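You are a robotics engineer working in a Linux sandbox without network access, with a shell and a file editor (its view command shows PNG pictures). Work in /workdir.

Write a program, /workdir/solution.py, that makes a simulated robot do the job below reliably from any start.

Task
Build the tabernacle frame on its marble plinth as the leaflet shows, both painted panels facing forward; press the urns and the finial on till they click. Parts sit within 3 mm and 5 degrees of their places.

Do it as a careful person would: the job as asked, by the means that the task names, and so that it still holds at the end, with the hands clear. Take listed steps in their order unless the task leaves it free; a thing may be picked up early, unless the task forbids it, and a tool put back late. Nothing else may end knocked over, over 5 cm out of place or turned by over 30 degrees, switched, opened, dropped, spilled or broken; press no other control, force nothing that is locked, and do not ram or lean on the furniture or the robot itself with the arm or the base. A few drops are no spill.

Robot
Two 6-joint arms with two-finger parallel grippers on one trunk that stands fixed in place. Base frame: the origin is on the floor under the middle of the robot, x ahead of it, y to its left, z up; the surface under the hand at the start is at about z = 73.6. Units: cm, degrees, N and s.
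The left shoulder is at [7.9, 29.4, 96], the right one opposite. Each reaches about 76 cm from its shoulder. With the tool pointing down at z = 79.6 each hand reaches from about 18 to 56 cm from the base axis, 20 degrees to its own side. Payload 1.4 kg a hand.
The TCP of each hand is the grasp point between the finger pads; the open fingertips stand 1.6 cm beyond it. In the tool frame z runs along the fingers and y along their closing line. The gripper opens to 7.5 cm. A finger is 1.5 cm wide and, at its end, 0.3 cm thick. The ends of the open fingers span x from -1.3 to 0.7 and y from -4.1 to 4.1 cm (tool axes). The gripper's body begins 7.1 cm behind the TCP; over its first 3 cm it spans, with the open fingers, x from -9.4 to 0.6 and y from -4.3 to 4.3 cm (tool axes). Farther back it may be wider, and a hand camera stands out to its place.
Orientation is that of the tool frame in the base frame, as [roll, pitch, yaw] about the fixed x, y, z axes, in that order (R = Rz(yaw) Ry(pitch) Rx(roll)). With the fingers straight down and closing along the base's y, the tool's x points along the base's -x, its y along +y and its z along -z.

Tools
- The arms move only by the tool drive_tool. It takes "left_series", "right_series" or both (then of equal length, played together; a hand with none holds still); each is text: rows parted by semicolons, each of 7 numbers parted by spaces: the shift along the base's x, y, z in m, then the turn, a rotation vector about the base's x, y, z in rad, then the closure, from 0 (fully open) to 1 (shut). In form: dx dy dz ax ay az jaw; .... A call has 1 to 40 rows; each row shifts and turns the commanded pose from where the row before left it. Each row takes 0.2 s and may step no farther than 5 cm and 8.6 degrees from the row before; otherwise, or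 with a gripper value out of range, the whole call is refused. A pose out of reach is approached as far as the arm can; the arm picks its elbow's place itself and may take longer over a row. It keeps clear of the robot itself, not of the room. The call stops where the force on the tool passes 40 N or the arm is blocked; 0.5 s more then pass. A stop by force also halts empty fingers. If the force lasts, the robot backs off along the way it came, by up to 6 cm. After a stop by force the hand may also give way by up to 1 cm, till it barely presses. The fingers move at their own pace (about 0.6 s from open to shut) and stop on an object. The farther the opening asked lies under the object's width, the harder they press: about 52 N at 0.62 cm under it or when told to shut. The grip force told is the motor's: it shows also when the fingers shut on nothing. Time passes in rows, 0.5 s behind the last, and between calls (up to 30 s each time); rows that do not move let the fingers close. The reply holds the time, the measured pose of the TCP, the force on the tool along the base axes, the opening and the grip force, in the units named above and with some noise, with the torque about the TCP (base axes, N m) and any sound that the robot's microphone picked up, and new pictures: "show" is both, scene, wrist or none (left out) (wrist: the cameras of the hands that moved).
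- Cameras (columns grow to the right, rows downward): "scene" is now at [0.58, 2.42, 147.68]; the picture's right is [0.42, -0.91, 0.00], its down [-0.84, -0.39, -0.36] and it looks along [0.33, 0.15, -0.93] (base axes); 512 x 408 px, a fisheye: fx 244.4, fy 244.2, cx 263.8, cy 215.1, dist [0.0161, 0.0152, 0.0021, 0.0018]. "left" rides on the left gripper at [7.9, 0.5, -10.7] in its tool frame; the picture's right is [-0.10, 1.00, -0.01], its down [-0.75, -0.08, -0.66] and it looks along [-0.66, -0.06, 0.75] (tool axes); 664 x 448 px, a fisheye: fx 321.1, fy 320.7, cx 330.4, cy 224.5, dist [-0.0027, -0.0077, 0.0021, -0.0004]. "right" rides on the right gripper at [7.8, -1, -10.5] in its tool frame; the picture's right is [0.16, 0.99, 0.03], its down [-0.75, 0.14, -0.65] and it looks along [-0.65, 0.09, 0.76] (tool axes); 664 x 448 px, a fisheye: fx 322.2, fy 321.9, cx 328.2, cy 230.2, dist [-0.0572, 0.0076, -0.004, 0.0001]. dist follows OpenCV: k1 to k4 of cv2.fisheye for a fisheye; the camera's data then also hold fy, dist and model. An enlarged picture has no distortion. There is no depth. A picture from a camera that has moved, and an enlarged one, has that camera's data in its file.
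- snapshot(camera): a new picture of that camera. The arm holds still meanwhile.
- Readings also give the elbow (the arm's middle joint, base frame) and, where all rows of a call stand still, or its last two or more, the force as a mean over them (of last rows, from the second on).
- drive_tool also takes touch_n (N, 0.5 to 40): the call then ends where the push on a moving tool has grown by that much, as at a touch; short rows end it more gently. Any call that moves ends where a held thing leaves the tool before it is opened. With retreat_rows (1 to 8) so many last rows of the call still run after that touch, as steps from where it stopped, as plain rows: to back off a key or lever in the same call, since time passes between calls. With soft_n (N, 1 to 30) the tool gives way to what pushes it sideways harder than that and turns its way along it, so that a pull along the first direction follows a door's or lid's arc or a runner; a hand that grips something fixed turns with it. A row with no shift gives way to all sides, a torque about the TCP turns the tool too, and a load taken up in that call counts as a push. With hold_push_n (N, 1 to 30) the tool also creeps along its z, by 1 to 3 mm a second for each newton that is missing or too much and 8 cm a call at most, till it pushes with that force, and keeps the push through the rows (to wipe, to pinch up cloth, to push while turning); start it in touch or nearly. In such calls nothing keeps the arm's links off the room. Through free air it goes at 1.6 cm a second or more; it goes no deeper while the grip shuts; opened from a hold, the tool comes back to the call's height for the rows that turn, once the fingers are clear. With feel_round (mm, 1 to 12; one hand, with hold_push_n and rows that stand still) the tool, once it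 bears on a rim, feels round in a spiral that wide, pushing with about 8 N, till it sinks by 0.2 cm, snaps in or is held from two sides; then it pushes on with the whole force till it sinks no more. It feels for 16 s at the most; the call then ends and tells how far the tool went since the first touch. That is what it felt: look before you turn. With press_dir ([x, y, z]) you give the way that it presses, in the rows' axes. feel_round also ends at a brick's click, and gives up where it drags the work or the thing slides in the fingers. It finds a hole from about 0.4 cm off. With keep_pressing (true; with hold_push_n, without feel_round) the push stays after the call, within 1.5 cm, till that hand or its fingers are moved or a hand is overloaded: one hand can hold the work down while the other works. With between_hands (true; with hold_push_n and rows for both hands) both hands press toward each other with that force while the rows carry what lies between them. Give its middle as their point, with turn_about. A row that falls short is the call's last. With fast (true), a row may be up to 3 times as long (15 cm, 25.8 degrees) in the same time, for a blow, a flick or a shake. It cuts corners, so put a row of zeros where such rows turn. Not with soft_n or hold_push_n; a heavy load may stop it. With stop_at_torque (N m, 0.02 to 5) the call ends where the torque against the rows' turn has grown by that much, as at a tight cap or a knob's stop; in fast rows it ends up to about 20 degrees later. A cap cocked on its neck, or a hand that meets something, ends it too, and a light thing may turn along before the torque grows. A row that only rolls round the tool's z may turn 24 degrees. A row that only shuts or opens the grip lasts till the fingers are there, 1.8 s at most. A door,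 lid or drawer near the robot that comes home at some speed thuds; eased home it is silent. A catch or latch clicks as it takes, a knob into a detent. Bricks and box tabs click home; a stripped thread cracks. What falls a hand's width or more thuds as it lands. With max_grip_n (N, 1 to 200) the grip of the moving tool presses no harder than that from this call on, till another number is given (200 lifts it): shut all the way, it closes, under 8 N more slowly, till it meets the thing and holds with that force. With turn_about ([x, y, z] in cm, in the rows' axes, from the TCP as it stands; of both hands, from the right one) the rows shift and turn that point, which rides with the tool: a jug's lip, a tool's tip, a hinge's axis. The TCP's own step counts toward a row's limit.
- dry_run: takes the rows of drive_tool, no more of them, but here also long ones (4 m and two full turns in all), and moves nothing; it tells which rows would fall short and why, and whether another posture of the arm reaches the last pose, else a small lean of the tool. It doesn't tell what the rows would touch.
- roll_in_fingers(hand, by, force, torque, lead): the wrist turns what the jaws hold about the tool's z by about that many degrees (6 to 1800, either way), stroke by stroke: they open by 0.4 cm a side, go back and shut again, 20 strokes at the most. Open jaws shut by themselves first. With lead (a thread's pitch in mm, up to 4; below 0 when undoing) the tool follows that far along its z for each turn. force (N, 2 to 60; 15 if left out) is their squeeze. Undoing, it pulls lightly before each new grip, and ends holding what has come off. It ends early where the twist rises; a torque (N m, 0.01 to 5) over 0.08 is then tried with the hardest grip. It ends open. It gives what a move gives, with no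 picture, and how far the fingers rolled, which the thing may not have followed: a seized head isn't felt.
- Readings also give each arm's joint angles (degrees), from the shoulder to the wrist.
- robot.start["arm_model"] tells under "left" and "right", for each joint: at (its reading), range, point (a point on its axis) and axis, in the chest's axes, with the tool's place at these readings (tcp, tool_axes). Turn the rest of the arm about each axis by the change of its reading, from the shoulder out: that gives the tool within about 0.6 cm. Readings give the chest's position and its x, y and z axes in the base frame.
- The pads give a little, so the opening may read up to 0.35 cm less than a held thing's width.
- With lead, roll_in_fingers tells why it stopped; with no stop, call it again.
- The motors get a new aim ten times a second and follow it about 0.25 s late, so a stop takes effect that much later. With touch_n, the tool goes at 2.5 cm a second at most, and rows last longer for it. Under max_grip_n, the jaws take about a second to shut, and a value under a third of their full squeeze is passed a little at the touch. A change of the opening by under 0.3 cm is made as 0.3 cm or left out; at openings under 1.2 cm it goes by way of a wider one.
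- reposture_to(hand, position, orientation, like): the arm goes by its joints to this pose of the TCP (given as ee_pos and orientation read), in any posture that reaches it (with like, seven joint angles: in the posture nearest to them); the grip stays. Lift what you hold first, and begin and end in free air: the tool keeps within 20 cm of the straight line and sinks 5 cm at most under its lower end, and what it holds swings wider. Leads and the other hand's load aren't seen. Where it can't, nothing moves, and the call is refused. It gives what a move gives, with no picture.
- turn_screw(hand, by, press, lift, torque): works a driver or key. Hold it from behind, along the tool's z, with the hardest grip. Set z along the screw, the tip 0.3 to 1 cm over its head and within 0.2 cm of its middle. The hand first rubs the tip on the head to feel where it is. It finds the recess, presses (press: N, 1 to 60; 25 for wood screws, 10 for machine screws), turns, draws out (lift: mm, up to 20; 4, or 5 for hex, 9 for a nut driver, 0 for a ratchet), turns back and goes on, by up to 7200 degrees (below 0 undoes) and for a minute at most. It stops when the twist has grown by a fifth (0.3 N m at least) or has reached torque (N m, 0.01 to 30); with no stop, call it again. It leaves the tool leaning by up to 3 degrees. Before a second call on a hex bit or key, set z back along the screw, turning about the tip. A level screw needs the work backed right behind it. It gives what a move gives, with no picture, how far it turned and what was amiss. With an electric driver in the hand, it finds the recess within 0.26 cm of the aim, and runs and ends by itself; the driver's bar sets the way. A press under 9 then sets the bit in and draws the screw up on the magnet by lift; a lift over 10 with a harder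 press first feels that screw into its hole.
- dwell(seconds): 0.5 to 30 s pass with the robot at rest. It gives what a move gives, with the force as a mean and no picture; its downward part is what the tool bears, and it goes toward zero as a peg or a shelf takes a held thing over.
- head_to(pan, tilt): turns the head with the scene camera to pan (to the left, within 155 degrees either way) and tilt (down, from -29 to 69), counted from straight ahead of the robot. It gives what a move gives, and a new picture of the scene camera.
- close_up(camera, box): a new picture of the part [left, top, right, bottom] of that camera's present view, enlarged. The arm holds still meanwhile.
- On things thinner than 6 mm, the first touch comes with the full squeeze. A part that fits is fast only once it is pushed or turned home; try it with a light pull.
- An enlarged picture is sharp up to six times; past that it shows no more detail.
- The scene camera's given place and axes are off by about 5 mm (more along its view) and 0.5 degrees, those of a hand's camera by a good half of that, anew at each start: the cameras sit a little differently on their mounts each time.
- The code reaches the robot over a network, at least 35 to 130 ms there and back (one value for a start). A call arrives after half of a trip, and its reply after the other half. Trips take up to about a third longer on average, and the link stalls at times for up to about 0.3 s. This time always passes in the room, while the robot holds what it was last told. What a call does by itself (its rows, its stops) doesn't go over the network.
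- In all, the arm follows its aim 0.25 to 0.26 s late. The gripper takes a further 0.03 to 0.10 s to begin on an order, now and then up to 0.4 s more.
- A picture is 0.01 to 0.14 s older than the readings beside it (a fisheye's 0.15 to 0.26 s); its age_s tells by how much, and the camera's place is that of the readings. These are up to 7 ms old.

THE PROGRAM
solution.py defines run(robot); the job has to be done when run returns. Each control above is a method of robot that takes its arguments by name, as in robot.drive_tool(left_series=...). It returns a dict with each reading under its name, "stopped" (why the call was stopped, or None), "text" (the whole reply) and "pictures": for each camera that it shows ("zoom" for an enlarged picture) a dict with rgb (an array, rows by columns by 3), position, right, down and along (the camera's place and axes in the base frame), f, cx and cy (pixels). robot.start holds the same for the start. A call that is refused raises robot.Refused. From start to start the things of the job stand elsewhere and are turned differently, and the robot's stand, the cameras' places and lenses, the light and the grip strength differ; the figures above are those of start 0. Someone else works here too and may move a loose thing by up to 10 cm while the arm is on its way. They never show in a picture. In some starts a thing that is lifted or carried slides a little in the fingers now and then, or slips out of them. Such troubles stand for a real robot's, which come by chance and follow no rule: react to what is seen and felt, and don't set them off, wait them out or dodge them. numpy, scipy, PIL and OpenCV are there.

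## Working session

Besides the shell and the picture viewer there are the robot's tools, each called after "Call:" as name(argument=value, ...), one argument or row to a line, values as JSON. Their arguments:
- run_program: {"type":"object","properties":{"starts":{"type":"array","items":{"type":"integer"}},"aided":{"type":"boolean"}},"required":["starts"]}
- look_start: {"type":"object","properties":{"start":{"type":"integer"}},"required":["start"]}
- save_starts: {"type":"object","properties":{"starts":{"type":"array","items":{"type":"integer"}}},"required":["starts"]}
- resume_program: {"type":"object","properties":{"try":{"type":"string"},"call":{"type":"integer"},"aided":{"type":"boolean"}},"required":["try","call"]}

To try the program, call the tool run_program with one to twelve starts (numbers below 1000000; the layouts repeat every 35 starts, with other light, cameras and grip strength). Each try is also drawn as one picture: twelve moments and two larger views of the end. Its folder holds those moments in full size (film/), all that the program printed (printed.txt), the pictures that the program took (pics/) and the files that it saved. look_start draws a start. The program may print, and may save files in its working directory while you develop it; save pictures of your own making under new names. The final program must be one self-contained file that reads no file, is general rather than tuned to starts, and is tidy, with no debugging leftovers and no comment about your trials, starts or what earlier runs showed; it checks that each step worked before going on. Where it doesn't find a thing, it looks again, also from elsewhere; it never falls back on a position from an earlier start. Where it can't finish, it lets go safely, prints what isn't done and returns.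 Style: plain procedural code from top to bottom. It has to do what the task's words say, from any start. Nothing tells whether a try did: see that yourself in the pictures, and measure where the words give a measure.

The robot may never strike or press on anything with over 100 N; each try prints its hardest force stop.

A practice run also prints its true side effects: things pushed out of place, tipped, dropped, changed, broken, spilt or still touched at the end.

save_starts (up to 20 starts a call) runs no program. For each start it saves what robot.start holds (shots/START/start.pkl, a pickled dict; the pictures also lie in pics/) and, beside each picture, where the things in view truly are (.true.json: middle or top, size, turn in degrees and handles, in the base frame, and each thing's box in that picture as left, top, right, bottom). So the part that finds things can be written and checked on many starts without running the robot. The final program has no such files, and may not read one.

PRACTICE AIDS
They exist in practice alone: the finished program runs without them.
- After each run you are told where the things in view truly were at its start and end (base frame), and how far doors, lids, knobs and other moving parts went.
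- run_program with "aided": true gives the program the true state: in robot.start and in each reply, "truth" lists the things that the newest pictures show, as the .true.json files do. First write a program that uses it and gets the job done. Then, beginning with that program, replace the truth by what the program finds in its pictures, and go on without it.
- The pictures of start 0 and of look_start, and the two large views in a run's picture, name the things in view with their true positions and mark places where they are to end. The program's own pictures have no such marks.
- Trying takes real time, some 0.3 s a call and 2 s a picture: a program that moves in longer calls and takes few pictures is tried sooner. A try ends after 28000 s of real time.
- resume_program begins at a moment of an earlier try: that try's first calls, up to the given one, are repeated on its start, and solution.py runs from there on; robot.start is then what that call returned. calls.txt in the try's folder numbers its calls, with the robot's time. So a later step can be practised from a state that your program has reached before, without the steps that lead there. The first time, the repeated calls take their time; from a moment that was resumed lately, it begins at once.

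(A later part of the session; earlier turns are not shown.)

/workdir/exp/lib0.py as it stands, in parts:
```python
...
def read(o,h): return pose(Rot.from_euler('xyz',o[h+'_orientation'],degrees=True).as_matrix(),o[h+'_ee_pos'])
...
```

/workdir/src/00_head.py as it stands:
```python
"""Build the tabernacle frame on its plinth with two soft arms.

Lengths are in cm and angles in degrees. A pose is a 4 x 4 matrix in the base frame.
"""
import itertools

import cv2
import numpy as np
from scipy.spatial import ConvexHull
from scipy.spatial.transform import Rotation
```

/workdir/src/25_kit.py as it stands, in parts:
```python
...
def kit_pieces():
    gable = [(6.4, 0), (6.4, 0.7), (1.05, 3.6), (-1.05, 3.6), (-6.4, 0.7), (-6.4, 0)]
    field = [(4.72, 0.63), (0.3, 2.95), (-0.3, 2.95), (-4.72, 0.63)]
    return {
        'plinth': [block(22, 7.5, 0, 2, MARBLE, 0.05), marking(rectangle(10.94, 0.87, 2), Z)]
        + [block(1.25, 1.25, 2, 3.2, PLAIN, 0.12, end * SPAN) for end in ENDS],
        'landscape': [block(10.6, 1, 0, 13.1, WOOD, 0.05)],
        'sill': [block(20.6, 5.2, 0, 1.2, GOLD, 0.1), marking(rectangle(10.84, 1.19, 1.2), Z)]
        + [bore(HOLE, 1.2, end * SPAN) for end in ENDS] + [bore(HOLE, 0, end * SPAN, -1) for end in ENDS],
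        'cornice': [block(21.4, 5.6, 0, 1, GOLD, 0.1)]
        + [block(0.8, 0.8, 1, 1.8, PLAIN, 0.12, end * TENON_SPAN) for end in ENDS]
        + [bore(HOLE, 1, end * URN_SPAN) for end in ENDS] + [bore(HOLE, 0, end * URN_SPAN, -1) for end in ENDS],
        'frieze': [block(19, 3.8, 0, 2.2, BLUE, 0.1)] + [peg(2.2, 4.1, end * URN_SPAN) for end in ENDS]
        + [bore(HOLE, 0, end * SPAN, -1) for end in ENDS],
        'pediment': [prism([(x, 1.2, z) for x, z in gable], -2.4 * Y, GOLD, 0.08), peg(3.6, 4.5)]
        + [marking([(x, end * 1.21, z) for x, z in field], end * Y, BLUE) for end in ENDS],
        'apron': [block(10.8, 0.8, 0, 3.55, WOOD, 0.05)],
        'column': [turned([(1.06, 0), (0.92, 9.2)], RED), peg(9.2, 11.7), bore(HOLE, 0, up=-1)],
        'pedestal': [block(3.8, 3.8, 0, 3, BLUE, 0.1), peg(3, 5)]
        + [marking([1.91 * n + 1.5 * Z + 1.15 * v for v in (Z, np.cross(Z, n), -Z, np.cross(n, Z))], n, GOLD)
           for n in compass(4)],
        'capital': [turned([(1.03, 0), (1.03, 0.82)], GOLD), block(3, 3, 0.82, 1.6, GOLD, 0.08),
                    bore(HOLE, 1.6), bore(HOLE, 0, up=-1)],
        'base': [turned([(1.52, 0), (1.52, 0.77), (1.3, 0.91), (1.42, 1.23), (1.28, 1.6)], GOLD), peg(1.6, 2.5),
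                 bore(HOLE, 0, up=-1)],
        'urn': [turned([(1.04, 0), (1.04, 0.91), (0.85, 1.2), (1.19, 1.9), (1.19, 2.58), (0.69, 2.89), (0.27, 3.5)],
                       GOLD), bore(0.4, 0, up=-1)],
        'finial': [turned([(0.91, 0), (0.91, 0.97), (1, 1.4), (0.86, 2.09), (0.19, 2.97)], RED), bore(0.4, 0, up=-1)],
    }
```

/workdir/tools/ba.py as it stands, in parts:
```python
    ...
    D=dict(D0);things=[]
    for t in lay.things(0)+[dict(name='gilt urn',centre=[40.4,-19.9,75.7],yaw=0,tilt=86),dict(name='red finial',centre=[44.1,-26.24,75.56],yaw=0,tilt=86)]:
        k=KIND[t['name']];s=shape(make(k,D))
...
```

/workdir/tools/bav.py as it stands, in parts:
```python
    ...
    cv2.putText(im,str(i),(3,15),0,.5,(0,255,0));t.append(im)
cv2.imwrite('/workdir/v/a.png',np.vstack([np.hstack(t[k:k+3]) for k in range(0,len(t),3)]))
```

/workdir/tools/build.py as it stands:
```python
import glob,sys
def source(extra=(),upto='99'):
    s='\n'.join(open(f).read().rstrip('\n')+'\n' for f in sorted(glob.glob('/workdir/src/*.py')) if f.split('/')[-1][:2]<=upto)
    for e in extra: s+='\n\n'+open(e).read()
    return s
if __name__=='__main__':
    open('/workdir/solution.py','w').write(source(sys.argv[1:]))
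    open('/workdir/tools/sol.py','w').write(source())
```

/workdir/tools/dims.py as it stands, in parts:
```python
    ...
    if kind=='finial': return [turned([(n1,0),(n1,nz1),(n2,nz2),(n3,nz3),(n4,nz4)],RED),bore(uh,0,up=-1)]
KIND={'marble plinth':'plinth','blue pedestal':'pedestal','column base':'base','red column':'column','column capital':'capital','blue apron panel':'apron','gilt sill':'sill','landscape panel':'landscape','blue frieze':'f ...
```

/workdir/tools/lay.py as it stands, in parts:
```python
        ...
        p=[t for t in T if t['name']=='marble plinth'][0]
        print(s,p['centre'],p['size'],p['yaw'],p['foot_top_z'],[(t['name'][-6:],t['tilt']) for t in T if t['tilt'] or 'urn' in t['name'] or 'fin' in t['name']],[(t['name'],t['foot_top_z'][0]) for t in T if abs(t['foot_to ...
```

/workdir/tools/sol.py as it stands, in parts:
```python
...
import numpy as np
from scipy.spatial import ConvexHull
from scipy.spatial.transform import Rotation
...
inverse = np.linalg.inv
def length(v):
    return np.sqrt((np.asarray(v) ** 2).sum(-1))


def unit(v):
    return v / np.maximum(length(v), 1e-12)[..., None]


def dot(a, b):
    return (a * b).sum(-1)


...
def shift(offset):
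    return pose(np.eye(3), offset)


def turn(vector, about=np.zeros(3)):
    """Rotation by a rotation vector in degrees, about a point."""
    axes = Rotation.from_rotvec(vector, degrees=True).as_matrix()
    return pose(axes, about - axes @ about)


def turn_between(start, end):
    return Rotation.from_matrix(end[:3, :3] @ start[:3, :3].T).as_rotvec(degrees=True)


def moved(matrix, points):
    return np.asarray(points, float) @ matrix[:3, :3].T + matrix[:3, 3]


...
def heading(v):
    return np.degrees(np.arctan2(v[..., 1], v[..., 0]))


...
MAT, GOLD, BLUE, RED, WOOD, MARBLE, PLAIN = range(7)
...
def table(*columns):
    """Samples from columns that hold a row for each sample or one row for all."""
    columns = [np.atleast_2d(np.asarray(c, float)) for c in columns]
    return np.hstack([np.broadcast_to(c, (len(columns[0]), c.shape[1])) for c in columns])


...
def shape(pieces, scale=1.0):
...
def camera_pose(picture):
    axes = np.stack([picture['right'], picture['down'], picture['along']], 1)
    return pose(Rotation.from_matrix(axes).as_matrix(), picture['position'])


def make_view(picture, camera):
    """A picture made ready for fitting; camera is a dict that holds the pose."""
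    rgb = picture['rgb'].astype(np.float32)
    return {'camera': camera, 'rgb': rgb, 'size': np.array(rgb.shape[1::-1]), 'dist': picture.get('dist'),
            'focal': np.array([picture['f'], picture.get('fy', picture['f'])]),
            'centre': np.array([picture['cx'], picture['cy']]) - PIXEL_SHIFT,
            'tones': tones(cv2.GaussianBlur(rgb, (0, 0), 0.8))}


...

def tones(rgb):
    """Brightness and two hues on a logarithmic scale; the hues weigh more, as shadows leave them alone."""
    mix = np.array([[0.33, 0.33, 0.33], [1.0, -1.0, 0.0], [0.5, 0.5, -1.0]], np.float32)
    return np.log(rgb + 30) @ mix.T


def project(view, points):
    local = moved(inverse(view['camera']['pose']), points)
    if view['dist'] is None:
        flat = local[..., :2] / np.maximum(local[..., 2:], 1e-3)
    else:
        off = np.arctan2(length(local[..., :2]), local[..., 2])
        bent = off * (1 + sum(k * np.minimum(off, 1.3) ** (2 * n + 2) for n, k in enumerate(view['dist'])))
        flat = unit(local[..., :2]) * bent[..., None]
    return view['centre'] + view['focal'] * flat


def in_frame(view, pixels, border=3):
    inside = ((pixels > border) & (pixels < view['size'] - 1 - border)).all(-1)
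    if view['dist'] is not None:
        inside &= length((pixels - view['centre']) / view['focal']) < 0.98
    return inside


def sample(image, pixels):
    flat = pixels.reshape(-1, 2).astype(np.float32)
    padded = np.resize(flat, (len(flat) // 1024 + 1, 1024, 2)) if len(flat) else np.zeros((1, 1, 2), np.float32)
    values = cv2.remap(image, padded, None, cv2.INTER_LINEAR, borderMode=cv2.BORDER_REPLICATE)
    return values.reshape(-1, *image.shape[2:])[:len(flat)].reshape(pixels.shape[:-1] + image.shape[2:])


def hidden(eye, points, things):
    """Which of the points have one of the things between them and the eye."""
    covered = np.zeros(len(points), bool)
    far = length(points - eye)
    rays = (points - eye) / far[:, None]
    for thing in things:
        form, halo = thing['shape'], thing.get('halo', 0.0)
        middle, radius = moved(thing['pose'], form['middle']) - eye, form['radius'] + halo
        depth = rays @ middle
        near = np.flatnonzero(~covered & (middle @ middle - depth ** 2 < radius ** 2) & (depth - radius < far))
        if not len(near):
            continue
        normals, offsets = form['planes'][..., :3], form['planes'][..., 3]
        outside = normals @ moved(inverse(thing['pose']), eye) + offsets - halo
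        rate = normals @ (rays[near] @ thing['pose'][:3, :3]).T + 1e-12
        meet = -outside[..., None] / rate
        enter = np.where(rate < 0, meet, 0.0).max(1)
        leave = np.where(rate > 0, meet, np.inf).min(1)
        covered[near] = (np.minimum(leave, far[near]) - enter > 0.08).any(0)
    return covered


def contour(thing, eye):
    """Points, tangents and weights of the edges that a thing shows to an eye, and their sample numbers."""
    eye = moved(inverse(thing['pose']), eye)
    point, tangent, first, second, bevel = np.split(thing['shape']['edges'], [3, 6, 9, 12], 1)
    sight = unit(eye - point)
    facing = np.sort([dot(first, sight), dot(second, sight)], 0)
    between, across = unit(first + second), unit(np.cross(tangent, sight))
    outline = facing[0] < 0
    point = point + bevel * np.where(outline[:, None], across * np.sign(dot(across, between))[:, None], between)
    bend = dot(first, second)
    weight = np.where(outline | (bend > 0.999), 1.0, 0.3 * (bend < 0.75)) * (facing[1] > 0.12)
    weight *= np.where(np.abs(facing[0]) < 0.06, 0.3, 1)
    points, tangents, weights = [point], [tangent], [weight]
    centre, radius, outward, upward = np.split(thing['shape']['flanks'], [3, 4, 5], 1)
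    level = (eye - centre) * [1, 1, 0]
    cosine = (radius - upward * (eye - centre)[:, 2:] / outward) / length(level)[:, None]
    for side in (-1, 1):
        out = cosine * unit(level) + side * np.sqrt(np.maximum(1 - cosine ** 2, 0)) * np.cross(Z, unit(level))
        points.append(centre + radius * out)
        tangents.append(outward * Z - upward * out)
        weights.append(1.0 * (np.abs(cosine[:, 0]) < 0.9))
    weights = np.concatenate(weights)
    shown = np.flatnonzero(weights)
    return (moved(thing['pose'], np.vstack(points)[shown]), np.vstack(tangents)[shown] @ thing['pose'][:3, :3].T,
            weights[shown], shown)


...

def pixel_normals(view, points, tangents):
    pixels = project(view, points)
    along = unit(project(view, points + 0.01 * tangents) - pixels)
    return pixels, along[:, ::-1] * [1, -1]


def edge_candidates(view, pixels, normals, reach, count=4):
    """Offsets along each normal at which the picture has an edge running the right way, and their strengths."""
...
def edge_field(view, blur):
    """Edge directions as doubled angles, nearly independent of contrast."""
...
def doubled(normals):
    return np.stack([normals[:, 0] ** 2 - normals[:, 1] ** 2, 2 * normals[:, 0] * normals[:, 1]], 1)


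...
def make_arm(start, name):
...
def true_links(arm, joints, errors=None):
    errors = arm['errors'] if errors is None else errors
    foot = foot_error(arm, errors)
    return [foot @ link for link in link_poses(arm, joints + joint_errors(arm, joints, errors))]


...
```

View /workdir/runs/009_start0/film.png

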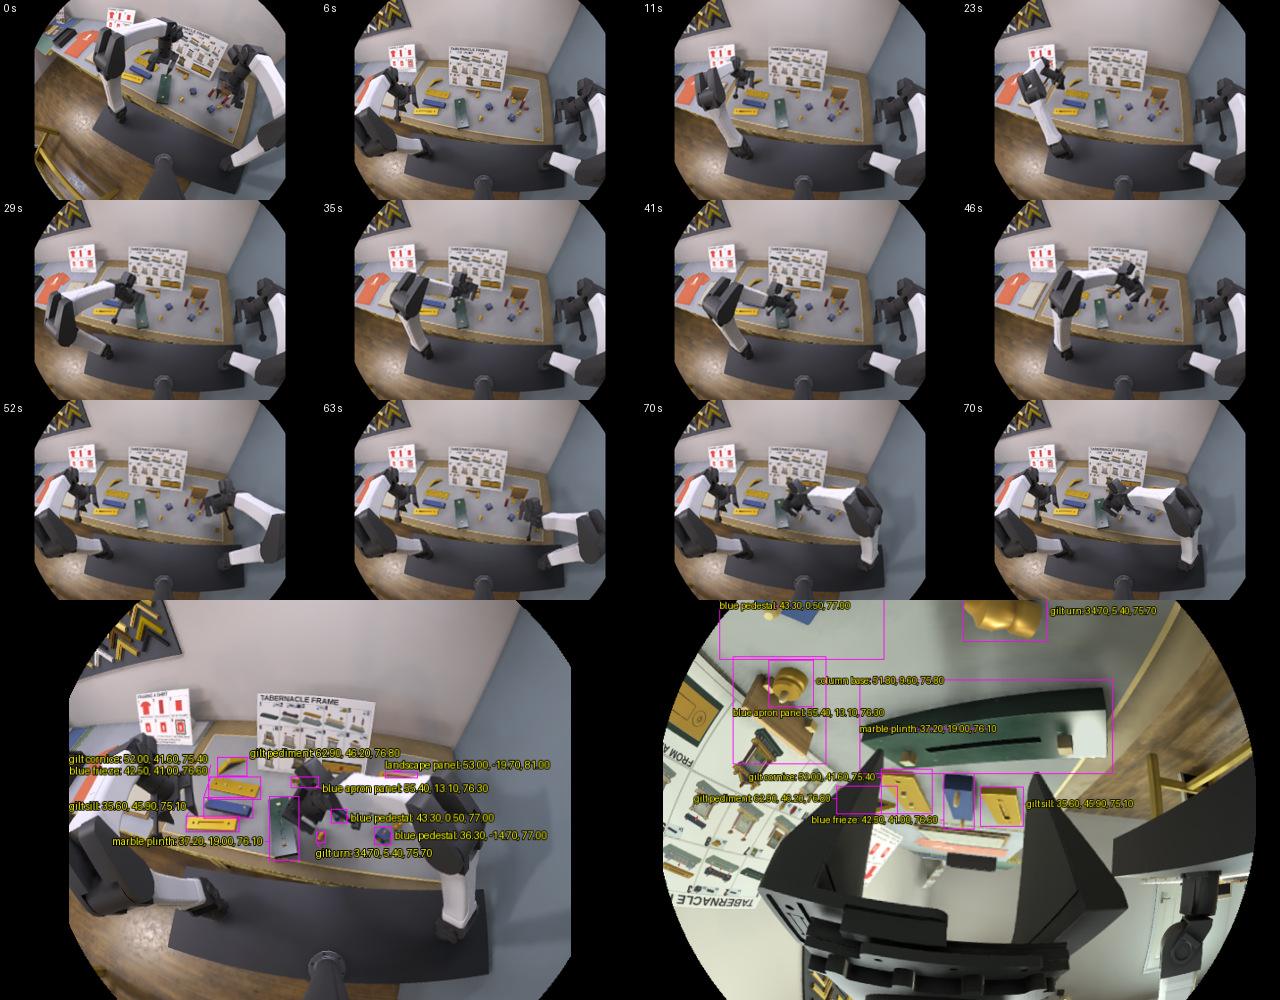

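```bash
cd /workdir && python - <<'EOF'
s=open('/workdir/src/30_camera.py').read()
a=s.index('def make_view'); b=s.index('def tones')
s=s[:a]+'''def make_view(picture, camera, balls=np.zeros((0, 4))):
    """A picture made ready for fitting. The camera is a dict that holds its pose; the balls stand for the arms."""
    rgb = picture['rgb'].astype(np.float32)
    return {'camera': camera, 'balls': balls, 'size': np.array(rgb.shape[1::-1]), 'dist': picture.get('dist'),
            'focal': np.array([picture['f'], picture.get('fy', picture['f'])]),
            'centre': np.array([picture['cx'], picture['cy']]) - 0.5,
            'tones': tones(cv2.GaussianBlur(rgb, (0, 0), 0.8))}


def mosaic(tiles, focal=950):
    """One picture from enlarged pictures that share their camera's axes."""
    corners = np.array([(np.outer((0, 1), t['rgb'].shape[1::-1]) - [t['cx'], t['cy']]) * focal / t['f'] for t in tiles])
    low = corners[:, 0].min(0)
    size = (corners[:, 1].max(0) - low).astype(int)
    total = np.zeros((size[1], size[0], 4), np.float32)
    for tile, corner in zip(tiles, corners[:, 0] - low):
        ratio = focal / tile['f']
        feather = np.outer(*(np.bartlett(n) for n in tile['rgb'].shape[:2]))[..., None]
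        total += cv2.warpAffine(np.dstack([tile['rgb'] * feather, feather]).astype(np.float32),
                                np.c_[ratio * np.eye(2), corner + (ratio - 1) / 2], size)
    return dict(tiles[0], rgb=total[..., :3] / np.maximum(total[..., 3:], 1e-9), f=focal, cx=-low[0], cy=-low[1])


'''+s[b:]
s=s.replace('''def in_frame(''','''def sight_lines(view, pixels):
    flat = (np.asarray(pixels) - view['centre']) / view['focal']
    if view['dist'] is not None:
        off = bent = length(flat)
        for _ in range(4):
            off = bent / lens_stretch(view, off)
        flat = unit(flat) * np.tan(np.minimum(off, 1.5))[..., None]
    return unit(flat @ view['camera']['pose'][:3, :2].T + view['camera']['pose'][:3, 2])


def on_level(view, pixels, z):
    """Where the sight lines through the pixels meet a height."""
    lines = sight_lines(view, pixels)
    return eye_of(view) + lines * (z - eye_of(view)[2]) / np.minimum(lines[..., 2:], -0.01)


def in_frame(''')
s=s.replace('''def project(view, points):''','''def eye_of(view):
    return view['camera']['pose'][:3, 3]


def lens_stretch(view, off):
    return 1 + sum(k * np.minimum(off, 1.3) ** (2 * n + 2) for n, k in enumerate(view['dist']))


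def project(view, points):''')
s=s.replace('''        bent = off * (1 + sum(k * np.minimum(off, 1.3) ** (2 * n + 2) for n, k in enumerate(view['dist'])))
        flat = unit(local[..., :2]) * bent[..., None]
''','''        flat = unit(local[..., :2]) * (off * lens_stretch(view, off))[..., None]
''')
a=s.index('def hidden'); b=s.index('def contour')
s=s[:a]+'''def hidden(eye, points, things, balls):
    """Which of the points have one of the things or balls between them and the eye."""
    far = length(points - eye)
    rays = (points - eye) / far[:, None]

    def shadowed(spheres):
        middles, radii = spheres[:, :3] - eye, spheres[:, 3]
        depth = rays @ middles.T
        return (dot(middles, middles) - depth ** 2 < radii ** 2) & (depth - radii < far[:, None]) & (depth > -radii)

    covered = shadowed(balls[length(balls[:, :3] - eye) > balls[:, 3] + 1.5]).any(1)
    spheres = np.array([[*middle_of(thing), thing['shape']['radius']] for thing in things]).reshape(-1, 4)
    for thing, near in zip(things, shadowed(spheres).T):
        near = np.flatnonzero(near & ~covered)
        if len(near):
            normals, offsets = thing['shape']['planes'][..., :3], thing['shape']['planes'][..., 3]
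            outside = normals @ ((eye - thing['pose'][:3, 3]) @ thing['pose'][:3, :3]) + offsets
            rate = normals @ (rays[near] @ thing['pose'][:3, :3]).T + 1e-12
            meet = -outside[..., None] / rate
            enter = np.where(rate < 0, meet, 0.0).max(1)
            leave = np.where(rate > 0, meet, np.inf).min(1)
            covered[near] = (np.minimum(leave, far[near]) - enter > 0.08).any(0)
    return covered


def middle_of(thing):
    return moved(thing['pose'], thing['shape']['middle'])


def visible(view, points, things):
    """The numbers of those points that a view shows."""
    keep = np.flatnonzero(in_frame(view, project(view, points)))
    return keep[~hidden(eye_of(view), points[keep], things, view['balls'])] if len(keep) else keep


'''+s[b:]
s=s.replace('''    """Points, tangents and weights of the edges that a thing shows to an eye, and their sample numbers."""''','''    """Points, tangents and weights of the edges that a thing turns to an eye, and the way out of its outline."""''')
s=s.replace('''    point = point + bevel * np.where(outline[:, None], across * np.sign(dot(across, between))[:, None], between)
''','''    across = across * (np.sign(dot(across, between)) * outline)[:, None]
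    point = point + bevel * np.where(outline[:, None], across, between)
''')
s=s.replace("points, tangents, weights = [point], [tangent], [weight]","points, tangents, weights, ways_out = [point], [tangent], [weight], [across]")
s=s.replace('''        weights.append(1.0 * (np.abs(cosine[:, 0]) < 0.9))
''','''        weights.append(1.0 * (np.abs(cosine[:, 0]) < 0.9))
        ways_out.append(outward * out + upward * Z)
''')
a=s.index('    shown = np.flatnonzero(weights)'); b=s.index('def pixel_normals')
s=s[:a]+'''    shown, axes = np.flatnonzero(weights), thing['pose'][:3, :3]
    return (moved(thing['pose'], np.vstack(points)[shown]), np.vstack(tangents)[shown] @ axes.T, weights[shown],
            np.vstack(ways_out)[shown] @ axes.T)


def seen_contour(view, thing, things):
    found = contour(thing, eye_of(view))
    keep = visible(view, found[0], things)
    return [column[keep] for column in found]


def seen_skin(view, thing, things):
    """Points and paints of the surface that a view shows."""
    skin = thing['shape']['skin']
    points, normals = moved(thing['pose'], skin[:, :3]), skin[:, 3:6] @ thing['pose'][:3, :3].T
    facing = np.flatnonzero((dot(normals, unit(eye_of(view) - points)) > 0.3) & (skin[:, 6] != PLAIN))
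    keep = facing[visible(view, points[facing], things)]
    return points[keep], skin[keep, 6].astype(int)


'''+s[b:]
open('/workdir/src/30_camera.py','w').write(s)
EOF
cat > src/40_fit.py <<'EOF'

# ---------------------------------------------------------------- fitting poses to edges

def among(item, items):
    return any(item is other for other in items)


def without(items, *dropped):
    return [item for item in items if not among(item, dropped)]


def freedom(members, centre, shifts, turns, axes=np.eye(3)):
    """Things and cameras that may move as one, by about so many cm along and degrees about the axes."""
    basis = np.zeros((6, 6))
    basis[:3, :3], basis[3:, 3:] = axes * shifts, axes * np.radians(turns)
    return {'members': members, 'centre': np.array(centre), 'basis': basis}


def edge_matches(view, thing, things, spread):
    """For each contour point: how its edge moves with it in pixels per cm, the miss in pixels, and a weight."""
    points, tangents, weights, ways_out = seen_contour(view, thing, things)
    if len(points) < 5:
        return None
    pixels, normals = pixel_normals(view, points, tangents)
    rates = dot(project(view, points[:, None] + 0.01 * np.eye(3)) - pixels[:, None], normals[:, None]) / 0.01
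    blur = np.maximum(spread * length(rates), 0.7)
    offsets, strengths = edge_candidates(view, pixels, normals, min(int(3 * np.median(blur)) + 1, 90))
    likely = strengths / (strengths + 0.08) * np.exp(-0.5 * (offsets / blur[:, None]) ** 2)
    best = np.arange(len(points)), likely.argmax(1)
    close = (strengths[best] > 0) & (np.abs(offsets[best]) < 0.8 + 0.05 * length(rates))
    trust = weights * likely[best] / (likely.sum(1) + 0.15) / (0.25 + (0.02 * length(rates)) ** 2 + 0.05 * blur ** 2)
    return {'points': points, 'rates': rates, 'misses': offsets[best], 'trust': trust / 10,
            'shown': weights.sum(), 'matched': weights @ close}


def fit(views, targets, things, freedoms, spreads):
    """Move the freedoms' members till the targets' contours lie on the views' edges; gives the covariance."""
    amounts = np.zeros(6 * len(freedoms))
    for spread in spreads:
        normal, pull = np.eye(len(amounts)), -amounts
        for view, thing in itertools.product(views, targets):
            found = edge_matches(view, thing, things, spread)
            if found is not None:
                slopes = np.zeros((len(found['points']), len(amounts)))
                for k, free in enumerate(freedoms):
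                    sense = among(thing, free['members']) - among(view['camera'], free['members'])
                    if sense:
                        levers = np.cross(found['points'] - free['centre'], found['rates'])
                        slopes[:, 6 * k:6 * k + 6] = sense * np.hstack([found['rates'], levers]) @ free['basis']
                normal = normal + slopes.T @ (slopes * found['trust'][:, None])
                pull = pull + slopes.T @ (found['trust'] * found['misses'])
        steps = np.linalg.solve(normal, pull)
        amounts = amounts + steps
        for free, step in zip(freedoms, steps.reshape(-1, 6)):
            twist = free['basis'] @ step
            for member in free['members']:
                member['pose'] = shift(twist[:3]) @ turn(np.degrees(twist[3:]), free['centre']) @ member['pose']
            free['centre'] = free['centre'] + twist[:3]
    return inverse(normal)


def agreement(views, targets, things):
    """The share of the targets' visible contour that lies on edges, and the number of visible samples."""
    found = [edge_matches(view, thing, things, 0.04) for view in views for thing in targets]
    shown = sum(f['shown'] for f in found if f)
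    return sum(f['matched'] for f in found if f) / max(shown, 1), shown


def swing_into_line(view, targets, things, degrees):
    """Turn a view's camera by up to so many degrees, till the contours roughly cover the edges."""
    points, tangents, weights, _ = map(np.concatenate, zip(*(seen_contour(view, t, things) for t in targets)))
    some = slice(None, None, len(points) // 400 + 1)
    camera, start, field = view['camera'], view['camera']['pose'], edge_field(view, 2.0)
    reach = int(np.radians(degrees) * view['focal'][0] / 2) + 1
    shifts = 2.0 * np.mgrid[-reach:reach + 1, -reach:reach + 1].reshape(2, -1).T
    tried = []
    for roll in 1.5 * np.arange(-(degrees // 1.5), degrees // 1.5 + 1):
        camera['pose'] = start @ turn(roll * Z)
        pixels, normals = pixel_normals(view, points[some], tangents[some])
        scores = np.einsum('snk,nk->s', sample(field, pixels + shifts[:, None]), doubled(normals) * weights[some, None])
        right, down = np.degrees(shifts[scores.argmax()] / view['focal'])
        tried.append((scores.max(), camera['pose'] @ turn([down, -right, 0])))
    camera['pose'] = max(tried, key=lambda pair: pair[0])[1]
EOF
cat > src/62_body.py <<'EOF'

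# ---------------------------------------------------------------- clearance
# The arms are covered with balls (x, y, z, radius); the fingers' balls are tight, the others generous.

def beads(a, b, radius, count):
    return table(np.linspace(a, b, count), radius)


def finger_balls():
    z, low, high, thick = np.array([(-6, -9.2, 1.1, 3), (-4.8, -8.5, 1.1, 3), (-3.4, -4.4, 1, 2.9), (-2, -3.2, 0.95, 2),
                                    (0, -1.6, 0.75, 1.1), (1.7, -0.55, 0.55, 0.3)]).T
    rows = []
    for at in (1.52, 1.25, 0.85, 0.35, -0.3, -1.1, -2, -3.2, -4.6, -6):
        radius, a, b = np.interp(at, z, thick) / 2, np.interp(at, z, low), np.interp(at, z, high)
        rows.append(beads((a + radius, radius, at), (b - radius, radius, at), radius, 4))
    return np.vstack(rows)


FINGER = finger_balls()
PALM = np.vstack([beads((-8.2, y, -8), (-0.6, y, -8), 2.1, 4) for y in (-3.6, -1.2, 1.2, 3.6)]
                 + [beads((-7.4, 0, -11.5), (-4.4, 0, -11.5), 3.7, 2)])
LINK_BALLS = [beads(-5 * Z, 0 * Z, 5.5, 2), beads(4 * Z, 26.4 * Z, 5.2, 6), beads((-5.8, 0, 1.4), 25.2 * Z, 4.4, 7),
              np.vstack([beads((-3, 0, 3.5), (-7.5, 0, 7.4), 4, 3)]), beads(-Z, 2 * Z, 3.9, 2)]


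def placed_balls(poses, balls):
    centres = balls[:, :3] @ np.swapaxes(poses[..., :3, :3], -1, -2) + poses[..., None, :3, 3]
    return np.concatenate([centres, np.broadcast_to(balls[:, 3:], centres.shape[:-1] + (1,))], -1)


def hand_balls(arm, opening):
    finger = FINGER + [0, opening / 2, 0, 0]
    camera = moved(arm['mount'], -1.0 * Z)
    return np.vstack([finger, finger * [1, -1, 1, 1], PALM, beads((0, 0, -11.3), camera, 1.1, 6), [[*camera, 2.5]]])


def arm_balls(arm, joints, opening):
    links = true_links(arm, joints)
    return np.concatenate([placed_balls(link, balls) for link, balls in zip(links, LINK_BALLS)]
                          + [placed_balls(links[-1], hand_balls(arm, opening))], -2)


def gaps(balls, things, most=4.0):
    """Each ball's distance from the nearest of the things, as far as it is small."""
    flat = balls.reshape(-1, 4)
    found = np.full(len(flat), most)
    middles = np.array([middle_of(thing) for thing in things]).reshape(-1, 3)
    for thing, apart in zip(things, cdist(middles, flat[:, :3]) - flat[:, 3]):
        form = thing['shape']
        near = np.flatnonzero(apart < form['radius'] + most)
        local = (flat[near, :3] - thing['pose'][:3, 3]) @ thing['pose'][:3, :3]
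        nearer = length(np.maximum(np.abs(local - form['middle']) - form['size'] / 2, 0)) < flat[near, 3] + most
        near, local = near[nearer], local[nearer]
        if len(near):
            by_planes = (form['planes'][..., :3] @ local.T + form['planes'][..., 3:]).max(1)
            by_boxes = length(local - np.clip(local, form['boxes'][:, :1], form['boxes'][:, 1:]))
            apart = np.where(by_boxes > 0, np.maximum(by_planes, by_boxes), by_planes).min(0)
            found[near] = np.minimum(found[near], apart - flat[near, 3])
    return found.reshape(balls.shape[:-1])


def ball_gaps(balls, others):
    flat = balls.reshape(-1, 4)
    return ((cdist(flat[:, :3], others[:, :3]) - others[:, 3]).min(1) - flat[:, 3]).reshape(balls.shape[:-1])
EOF
sed -i 's/^from scipy.spatial import ConvexHull/from scipy.optimize import least_squares\nfrom scipy.sparse.csgraph import dijkstra\nfrom scipy.spatial import ConvexHull\nfrom scipy.spatial.distance import cdist/' src/00_head.py
cat > tools/dev.py <<'EOF'
import sys,pickle,os,time,json,glob; sys.path.insert(0,'/workdir/tools')
import build; open('/workdir/tools/sol.py','w').write(build.source())
from sol import *
import sol,lay
np.set_printoptions(precision=2,suppress=True,linewidth=200)
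KIND={'marble plinth':'plinth','blue pedestal':'pedestal','column base':'base','red column':'column','column capital':'capital','blue apron panel':'apron','gilt sill':'sill','landscape panel':'landscape','blue frieze':'frieze','gilt cornice':'cornice','gilt pediment':'pediment','gilt urn':'urn','red finial':'finial'}
SC=np.load('/workdir/v/scales.npy')*.9955
PIECES=kit_pieces()
def true_things(truth,s):
    out=[]
    for t in truth:
        if t['tilt'] or t['name'] not in KIND: continue
        k=KIND[t['name']];sh=shape(PIECES[k],SC[s%35])
        out.append(dict(kind=k,shape=sh,pose=shift(t['centre'][:2]+[t['foot_top_z'][0]])@turn(t['yaw']*Z)))
    return out
def rgb_of(view):
    mix=np.array([[0.33, 0.33, 0.33], [1.0, -1.0, 0.0], [0.5, 0.5, -1.0]], np.float32)
    return np.clip(np.exp(view['tones']@np.linalg.inv(mix).T)-30,0,255).astype(np.uint8)
def draw(view,things,occ,sc=1):
    im=cv2.resize(rgb_of(view)[...,::-1],None,fx=sc,fy=sc,interpolation=cv2.INTER_CUBIC)
    for t in things:
        p,_,w,_=seen_contour(view,t,occ)
        for u,k in zip(project(view,p),w): cv2.circle(im,tuple(np.round(((u+.5)*sc-.5)*8).astype(int)),4,(0,255,0) if k>.5 else (255,0,255),-1,cv2.LINE_AA,3)
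    return im
def sheet(ims,cols,out='/workdir/v/a.png'):
    h=max(i.shape[0] for i in ims);w=max(i.shape[1] for i in ims)
    M=np.zeros((h*((len(ims)+cols-1)//cols),w*cols,3),np.uint8)
    for k,i in enumerate(ims): M[k//cols*h:k//cols*h+i.shape[0],k%cols*w:k%cols*w+i.shape[1]]=i
    cv2.imwrite(out,M)
def label(im,t): 
    im=np.ascontiguousarray(im);cv2.putText(im,str(t),(3,15),0,.5,(0,0,0),3);cv2.putText(im,str(t),(3,15),0,.5,(0,255,0));return im
EOF
cat > /tmp/t1.py <<'EOF'
import sys; sys.path.insert(0,'/workdir/tools')
from dev import *
out=[]
for s in range(20):
    st=pickle.load(open(f'/workdir/shots/{s}/start.pkl','rb'))
    things=true_things(lay.things(s),s)
    line=f'{s}'
    for h in ('left','right'):
        t0=time.time()
        arm=make_arm(st,h);cam=dict(pose=camera_pose(st['pictures'][h]));P0=cam['pose']
        v=make_view(st['pictures'][h],cam,arm_balls(arm,arm['joints'],7.5))
        def carry(): v['balls']=placed_balls(cam['pose']@inverse(P0),arm_balls(arm,arm['joints'],7.5))
        swing_into_line(v,things,things,10);carry()
        swing_into_line(v,things,things,3);carry();t1=time.time()
        fit([v],things,things,[freedom([cam],eye_of(v),2,4)],(1,1,.7,.7,.5,.5,.3,.3,.2,.1));carry()
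        a,n=agreement([v],things,things)
        line+=f'  {h} {a:.2f} {n:4.0f} d{length(cam["pose"][:3,3]-P0[:3,3]):.1f} a{length(turn_between(P0,cam["pose"])):.1f} t{t1-t0:.1f}+{time.time()-t1:.1f}'
        out.append((s,h,a,cam['pose']))
    print(line,flush=True)
pickle.dump(out,open('/workdir/v/handfits.pkl','wb'))
EOF
python /tmp/t1.py
```

```text
0  left 0.88 2513 d0.7 a3.5 t0.3+0.3  right 0.82 2785 d1.4 a4.8 t0.2+0.3
1  left 0.88 2852 d0.2 a3.4 t0.3+0.3  right 0.86 2098 d1.3 a4.0 t0.2+0.3
2  left 0.88 2731 d0.5 a4.6 t0.3+0.3  right 0.76 2867 d1.6 a5.1 t0.3+0.3
3  left 0.80 2831 d0.7 a2.0 t0.3+0.3  right 0.74 2601 d1.1 a6.7 t0.2+0.3
4  left 0.88 2924 d0.3 a2.3 t0.3+0.3  right 0.83 2621 d0.9 a1.7 t0.2+0.3
5  left 0.89 2909 d0.4 a1.7 t0.2+0.3  right 0.81 2318 d0.8 a1.4 t0.3+0.3
6  left 0.85 2537 d0.7 a1.4 t0.3+0.3  right 0.71 2730 d0.9 a3.8 t0.3+0.3
7  left 0.75 2663 d0.9 a2.2 t0.2+0.3  right 0.83 2721 d1.4 a3.9 t0.2+0.3
8  left 0.79 2561 d0.6 a3.2 t0.3+0.3  right 0.82 2765 d0.4 a1.9 t0.3+0.3
9  left 0.86 2333 d0.6 a4.8 t0.3+0.3  right 0.78 2918 d1.0 a2.1 t0.2+0.3
10  left 0.84 2728 d0.8 a1.1 t0.3+0.3  right 0.79 2492 d1.0 a5.5 t0.2+0.3
11  left 0.81 2617 d1.3 a4.6 t0.3+0.3  right 0.74 2470 d0.2 a4.8 t0.3+0.3
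12  left 0.88 1928 d0.7 a1.8 t0.3+0.2  right 0.80 2543 d0.3 a2.5 t0.3+0.3
13  left 0.84 2647 d0.5 a1.3 t0.3+0.3  right 0.77 2341 d0.7 a2.7 t0.2+0.3
14  left 0.81 3197 d0.7 a3.3 t0.3+0.3  right 0.83 3021 d1.1 a2.2 t0.3+0.3
15  left 0.77 2364 d0.3 a2.5 t0.3+0.3  right 0.72 2337 d0.5 a2.2 t0.2+0.2
16  left 0.87 2995 d0.4 a2.9 t0.3+0.3  right 0.82 2816 d1.6 a4.6 t0.3+0.3
17  left 0.84 2677 d0.7 a4.7 t0.2+0.3  right 0.75 2773 d1.3 a4.9 t0.2+0.3
18  left 0.84 1843 d0.9 a1.7 t0.2+0.2  right 0.85 3031 d1.1 a4.9 t0.3+0.3
19  left 0.76 2735 d1.1 a2.7 t0.2+0.3  right 0.85 2768 d1.4 a4.3 t0.2+0.3
```

```bash
cd /workdir && cat > /tmp/t2.py <<'EOF'
import sys; sys.path.insert(0,'/workdir/tools')
from dev import *
data=[]
def gather(tag,v,things):
    z=[t for t in things if t['kind']=='plinth'][0]['pose'][2,3]
    c=np.mean([t['pose'][:3,3] for t in things],0)
    g=np.array([[x,y,z] for x in np.arange(-10,10)+c[0] for y in np.arange(-35,35)+c[1]])
    g=g[visible(v,g,things)]
    m=sample(v['tones'],project(v,g));grey=np.median(m,0)
    rows=[np.c_[m,np.zeros(len(m))]]
    for t in things:
        p,k=seen_skin(v,t,things)
        if t['kind'] in('apron','landscape'):
            keep=moved(inverse(t['pose']),p)[:,1]>-.3;p,k=p[keep],k[keep]
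        rows.append(np.c_[sample(v['tones'],project(v,p)),k])
    data.append((tag,grey,np.vstack(rows)))
for s in [1,12,20,21,23,27,28,34]:
    o,tiles=pickle.load(open(f'/workdir/runs/010_start{s}/survey.pkl','rb'))
    things=true_things(o['truth'],s);cam=dict(pose=camera_pose(tiles[0]));P0=cam['pose']
    v=make_view(mosaic(tiles),cam)
    swing_into_line(v,things,things,1.5)
    fit([v],things,things,[freedom([cam],eye_of(v),2,1)],(1,1,.7,.7,.5,.5,.3,.3,.2,.1,.1))
    print(s,agreement([v],things,things),moved(inverse(P0),eye_of(v)),turn_between(P0,cam['pose']))
    gather(s,v,things)
for s,h,a,P in pickle.load(open('/workdir/v/handfits.pkl','rb')):
    st=pickle.load(open(f'/workdir/shots/{s}/start.pkl','rb'));arm=make_arm(st,h)
    v=make_view(st['pictures'][h],dict(pose=P),placed_balls(P@inverse(camera_pose(st['pictures'][h])),arm_balls(arm,arm['joints'],7.5)))
    gather(f'{s}{h[0]}',v,true_things(lay.things(s),s))
pickle.dump(data,open('/workdir/v/col.pkl','wb'))
col=[(128,128,128),(0,200,255),(255,80,0),(0,0,255),(40,80,140),(0,160,0)]
def plot(rows,i,j):
    im=np.full((400,400,3),255,np.uint8)
    for g in np.arange(-2,2.1,.5): cv2.line(im,(int(200+g*130),0),(int(200+g*130),400),(220,220,220));cv2.line(im,(0,int(230-g*130)),(400,int(230-g*130)),(220,220,220))
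    rows=rows[np.random.permutation(len(rows))]
    x=np.clip(200+rows[:,i]*130,0,399).astype(int);y=np.clip(230-rows[:,j]*130,0,399).astype(int)
    im[y,x]=np.array(col)[rows[:,3].astype(int)];return im
ims=[]
for part in (data[:8],data[8:]):
    rows=np.vstack([r-np.r_[g,0] for _,g,r in part])
    ims+=[plot(rows,1,2),plot(rows,0,2),plot(rows,0,1)]
    for k in range(6): r=rows[rows[:,3]==k,:3];print(k,*np.percentile(r,[5,50,95],axis=0).T)
print(np.array([g for _,g,_ in data]).T)
sheet(ims,3)
EOF
python /tmp/t2.py
```

```text
1 (np.float64(0.8710577675532467), np.float64(3181.8899999999994)) [-0.38 -0.42  0.55] [-0.07  0.07 -0.19]
12 (np.float64(0.9228632581792433), np.float64(3106.95)) [-0.09  0.06 -0.04] [0.41 0.1  0.32]
20 (np.float64(0.8916795074076465), np.float64(3251.37)) [ 0.61  0.41 -0.89] [-0.24 -0.19 -0.13]
21 (np.float64(0.9175100890397798), np.float64(3122.2)) [ 0.18 -0.28  0.04] [ 0.13 -0.29 -0.02]
23 (np.float64(0.9072698710738887), np.float64(3227.4299999999994)) [ 0.22 -0.36 -1.13] [ 0.06 -0.56 -0.5 ]
27 (np.float64(0.9077115138153828), np.float64(3011.8600000000006)) [-0.11 -0.55 -1.09] [ 0.41  0.18 -0.22]
28 (np.float64(0.8669619979625226), np.float64(3239.3)) [-0.25  0.12 -0.54] [ 0.22 -0.32 -0.44]
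34 (np.float64(0.8795794880025679), np.float64(3115.25)) [-0.03 -0.27 -1.16] [ 0.31  0.05 -0.15]
0 [-0.31  0.    0.09] [-0.01  0.    0.01] [-0.01  0.    0.02]
1 [-0.58 -0.06  0.31] [0.03 0.19 0.28] [0.35 0.68 1.06]
2 [-0.87 -0.41 -0.14] [-0.21 -0.1   0.06] [-0.43 -0.31  0.08]
3 [-0.94 -0.71 -0.47] [0.28 0.49 0.67] [0.12 0.31 0.5 ]
4 [-0.76 -0.32  0.14] [0.14 0.2  0.27] [0.25 0.43 0.51]
5 [-0.88 -0.41 -0.23] [-0.27 -0.19 -0.07] [-0.06 -0.02  0.01]
0 [-0.31  0.    0.12] [-0.01  0.    0.03] [-0.01  0.    0.05]
1 [-0.62 -0.11  0.24] [-0.02  0.13  0.26] [0.2  0.61 0.99]
2 [-0.96 -0.44 -0.12] [-0.17 -0.08  0.07] [-0.42 -0.27  0.09]
3 [-0.99 -0.74 -0.47] [0.22 0.48 0.7 ] [0.13 0.32 0.52]
4 [-0.81 -0.43  0.05] [0.08 0.2  0.26] [0.16 0.37 0.58]
5 [-0.96 -0.46 -0.12] [-0.32 -0.21 -0.05] [-0.07 -0.03  0.03]
[[ 5.02  4.92  5.11  5.04  5.03  4.81  5.07  4.91  5.21  5.22  5.11  5.22  5.21  5.37  5.13  5.16  5.03  5.31  4.96  5.14  5.2   5.23  5.05  5.19  4.92  5.09  5.11  5.2   5.23  5.49  5.12  5.27
   5.02  5.05  5.19  5.23  5.1   5.07  5.19  5.24  5.06  5.15  5.26  5.19  5.02  4.93  5.14  5.22]
 [ 0.15  0.02  0.09 -0.04  0.09  0.08  0.    0.02  0.04 -0.04  0.12  0.1  -0.01  0.09  0.09 -0.01  0.11  0.05 -0.02 -0.01  0.01  0.07  0.06  0.07  0.04  0.06  0.02  0.05  0.02 -0.06  0.02  0.04
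   0.11 -0.04  0.06  0.02  0.03  0.05  0.04  0.06  0.07  0.11  0.02  0.03  0.05  0.09  0.04 -0.03]
 [ 0.15  0.08  0.12 -0.    0.1   0.12  0.03  0.11  0.07  0.04  0.09  0.14  0.01  0.04  0.03  0.01  0.08  0.09  0.1   0.08 -0.01  0.07  0.04  0.05  0.09  0.08  0.13  0.14  0.1   0.04  0.12  0.1
   0.19  0.09  0.08  0.1   0.12  0.08  0.02  0.04  0.19  0.16  0.08  0.04  0.22  0.19  0.04  0.01]]
```

View /workdir/v/a.png

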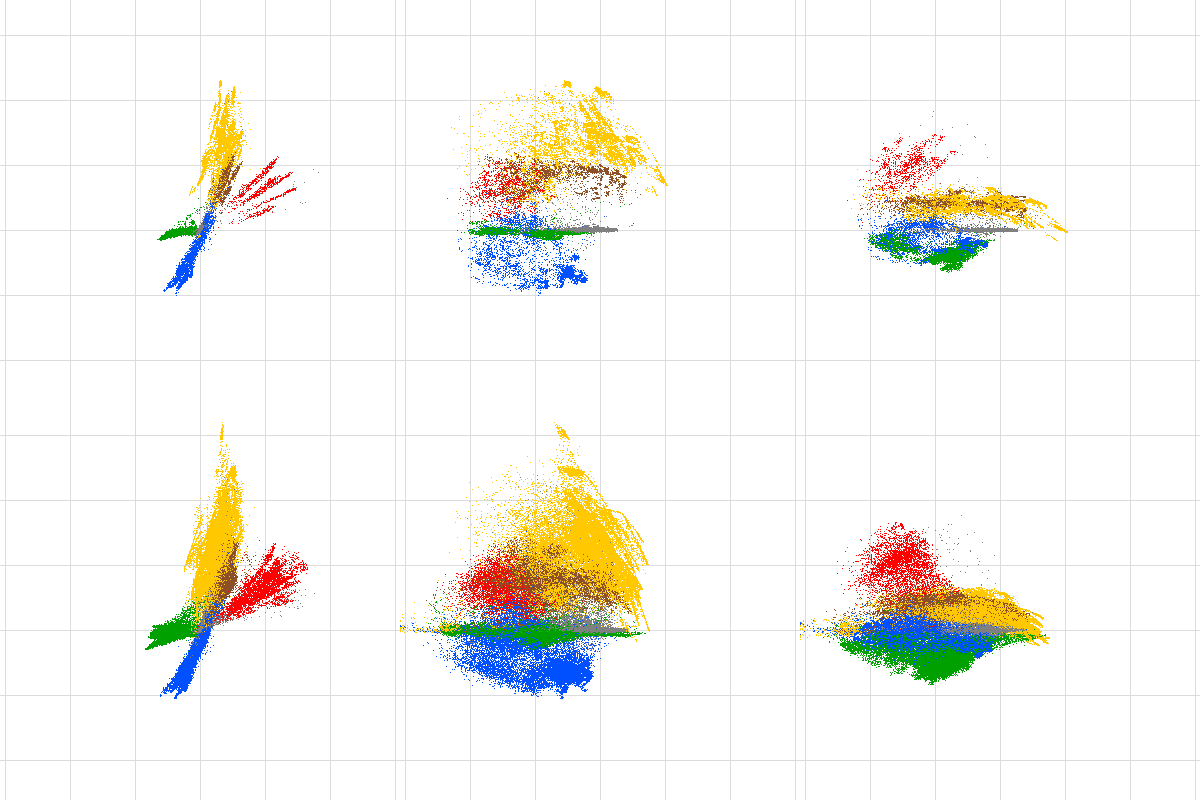

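```bash
cd /workdir && cat > /tmp/t3.py <<'EOF'
import sys; sys.path.insert(0,'/workdir/tools')
from dev import *
ims=[];keep={}
for s in [1,12,20,21,23,27,28,34]:
    o,tiles=pickle.load(open(f'/workdir/runs/010_start{s}/survey.pkl','rb'))
    things=true_things(o['truth'],s);cam=dict(pose=camera_pose(tiles[0]));P0=cam['pose']
    v=make_view(mosaic(tiles),cam)
    swing_into_line(v,things,things,1.5)
    fit([v],things,things,[freedom([cam],eye_of(v),2,1)],(1,1,.7,.7,.5,.5,.3,.3,.2,.1,.1))
    z=things[0]['pose'][2,3]
    g=np.dstack([*np.mgrid[10:100:.2,-70:80:.2],np.full((450,750),z)])
    top=sample(v['tones'],project(v,g));grey=np.median(top[90:225,225:550].reshape(-1,3),0)
    m=(length(top[...,1:]-grey[1:])<.03).astype(np.uint8)
    m=cv2.morphologyEx(m,cv2.MORPH_OPEN,np.ones((7,7)))
    n,lab=cv2.connectedComponents(m);k=np.bincount(lab[90:225,225:550].ravel())[1:].argmax()+1
    (cx,cy),(a,b),ang=cv2.minAreaRect(g[lab==k][:,:2].astype(np.float32))
    if a<b: a,b,ang=b,a,ang+90
    ang=(ang)%180-180
    print(s,'scale %.3f'%SC[s],np.array([cx,cy,a,b,ang,a/SC[s],b/SC[s]]))
    T=shift([cx,cy,z])@turn(ang*Z);keep[s]=(cam['pose'],T)
    yy,xx=np.mgrid[36:-36:-.2,-60:76:.2]
    im=sample(rgb_of(v),project(v,moved(T,np.dstack([xx,yy,0*xx])*SC[s])))[...,::-1].copy()
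    for x in range(-50,71,10): cv2.line(im,((x+60)*5,0),((x+60)*5,360),(255,255,255) if x else (0,0,255))
    for y in range(-30,31,10): cv2.line(im,(0,(36-y)*5),(680,(36-y)*5),(255,255,255) if y else (0,0,255))
    ims.append(label(im,s))
    print('   ',[(t['kind'][:3],(moved(inverse(T),t['pose'][:3,3])[:2]/SC[s]).round(1).tolist(),int(heading(t['pose'][:3,0])-ang)) for t in things if t['kind'] in('apron','column','landscape','plinth')])
pickle.dump(keep,open('/workdir/v/mats.pkl','wb'))
sheet(ims,2)
EOF
python /tmp/t3.py
```

```text
1 scale 0.976 [ 46.89  19.65 101.87  51.21 -81.29 104.43  52.49]
    [('pli', [-1.5, -8.7], 6), ('col', [28.9, -5.8], 9), ('col', [35.8, -3.7], 7), ('apr', [0.0, 3.1], 180), ('lan', [33.4, 1.2], 61)]
12 scale 0.928 [ 65.31 -11.55  96.93  75.66 -96.55 104.46  81.55]
    [('pli', [-0.8, -24.0], -6), ('col', [28.4, -18.2], 72), ('col', [32.4, -18.5], 147), ('apr', [-0.0, -11.5], 179), ('lan', [34.4, -10.9], 100)]
20 scale 0.935 [ 58.8   10.56  97.59  48.83 -92.94 104.34  52.21]
    [('pli', [-4.0, -14.6], 90), ('col', [26.0, -5.6], -31), ('col', [32.7, -5.5], 231), ('apr', [0.0, 3.1], 179), ('lan', [32.7, 4.9], -51)]
21 scale 0.926 [ 52.71   3.68  96.79  48.44 -86.7  104.53  52.31]
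    [('pli', [-1.2, -14.4], -20), ('col', [29.7, -5.0], 136), ('col', [36.6, -4.9], 255), ('apr', [0.1, 3.1], 179), ('lan', [35.3, 2.9], -93)]
23 scale 0.950 [ 45.19   0.26  28.38  12.57 -84.47  29.89  13.23]
    [('pli', [-7.2, 10.4], -4), ('col', [21.2, 12.0], -15), ('col', [29.0, 12.5], -10), ('apr', [-6.6, 22.7], 179), ('lan', [26.3, 23.1], 35)]
27 scale 0.942 [ 55.98  14.7   98.47  49.27 -86.63 104.48  52.28]
    [('pli', [0.7, -9.7], 15), ('col', [26.3, -3.4], 235), ('col', [33.0, -5.7], 258), ('apr', [-0.1, 3.1], 179), ('lan', [33.0, 3.6], 0)]
28 scale 0.930 [ 51.36  14.35  96.86  48.43 -90.29 104.15  52.08]
    [('pli', [-2.8, -8.1], -17), ('col', [25.4, -3.5], 192), ('col', [35.4, -3.5], -78), ('apr', [-0.1, 3.2], 180), ('lan', [31.3, 5.6], -55)]
34 scale 0.948 [ 44.41  15.76  99.09  49.86 -83.55 104.55  52.61]
    [('pli', [-0.6, -7.6], 193), ('col', [29.8, -5.0], 33), ('col', [33.9, -3.2], 193), ('apr', [-0.7, 0.6], 186), ('lan', [32.5, 3.0], 62)]
```

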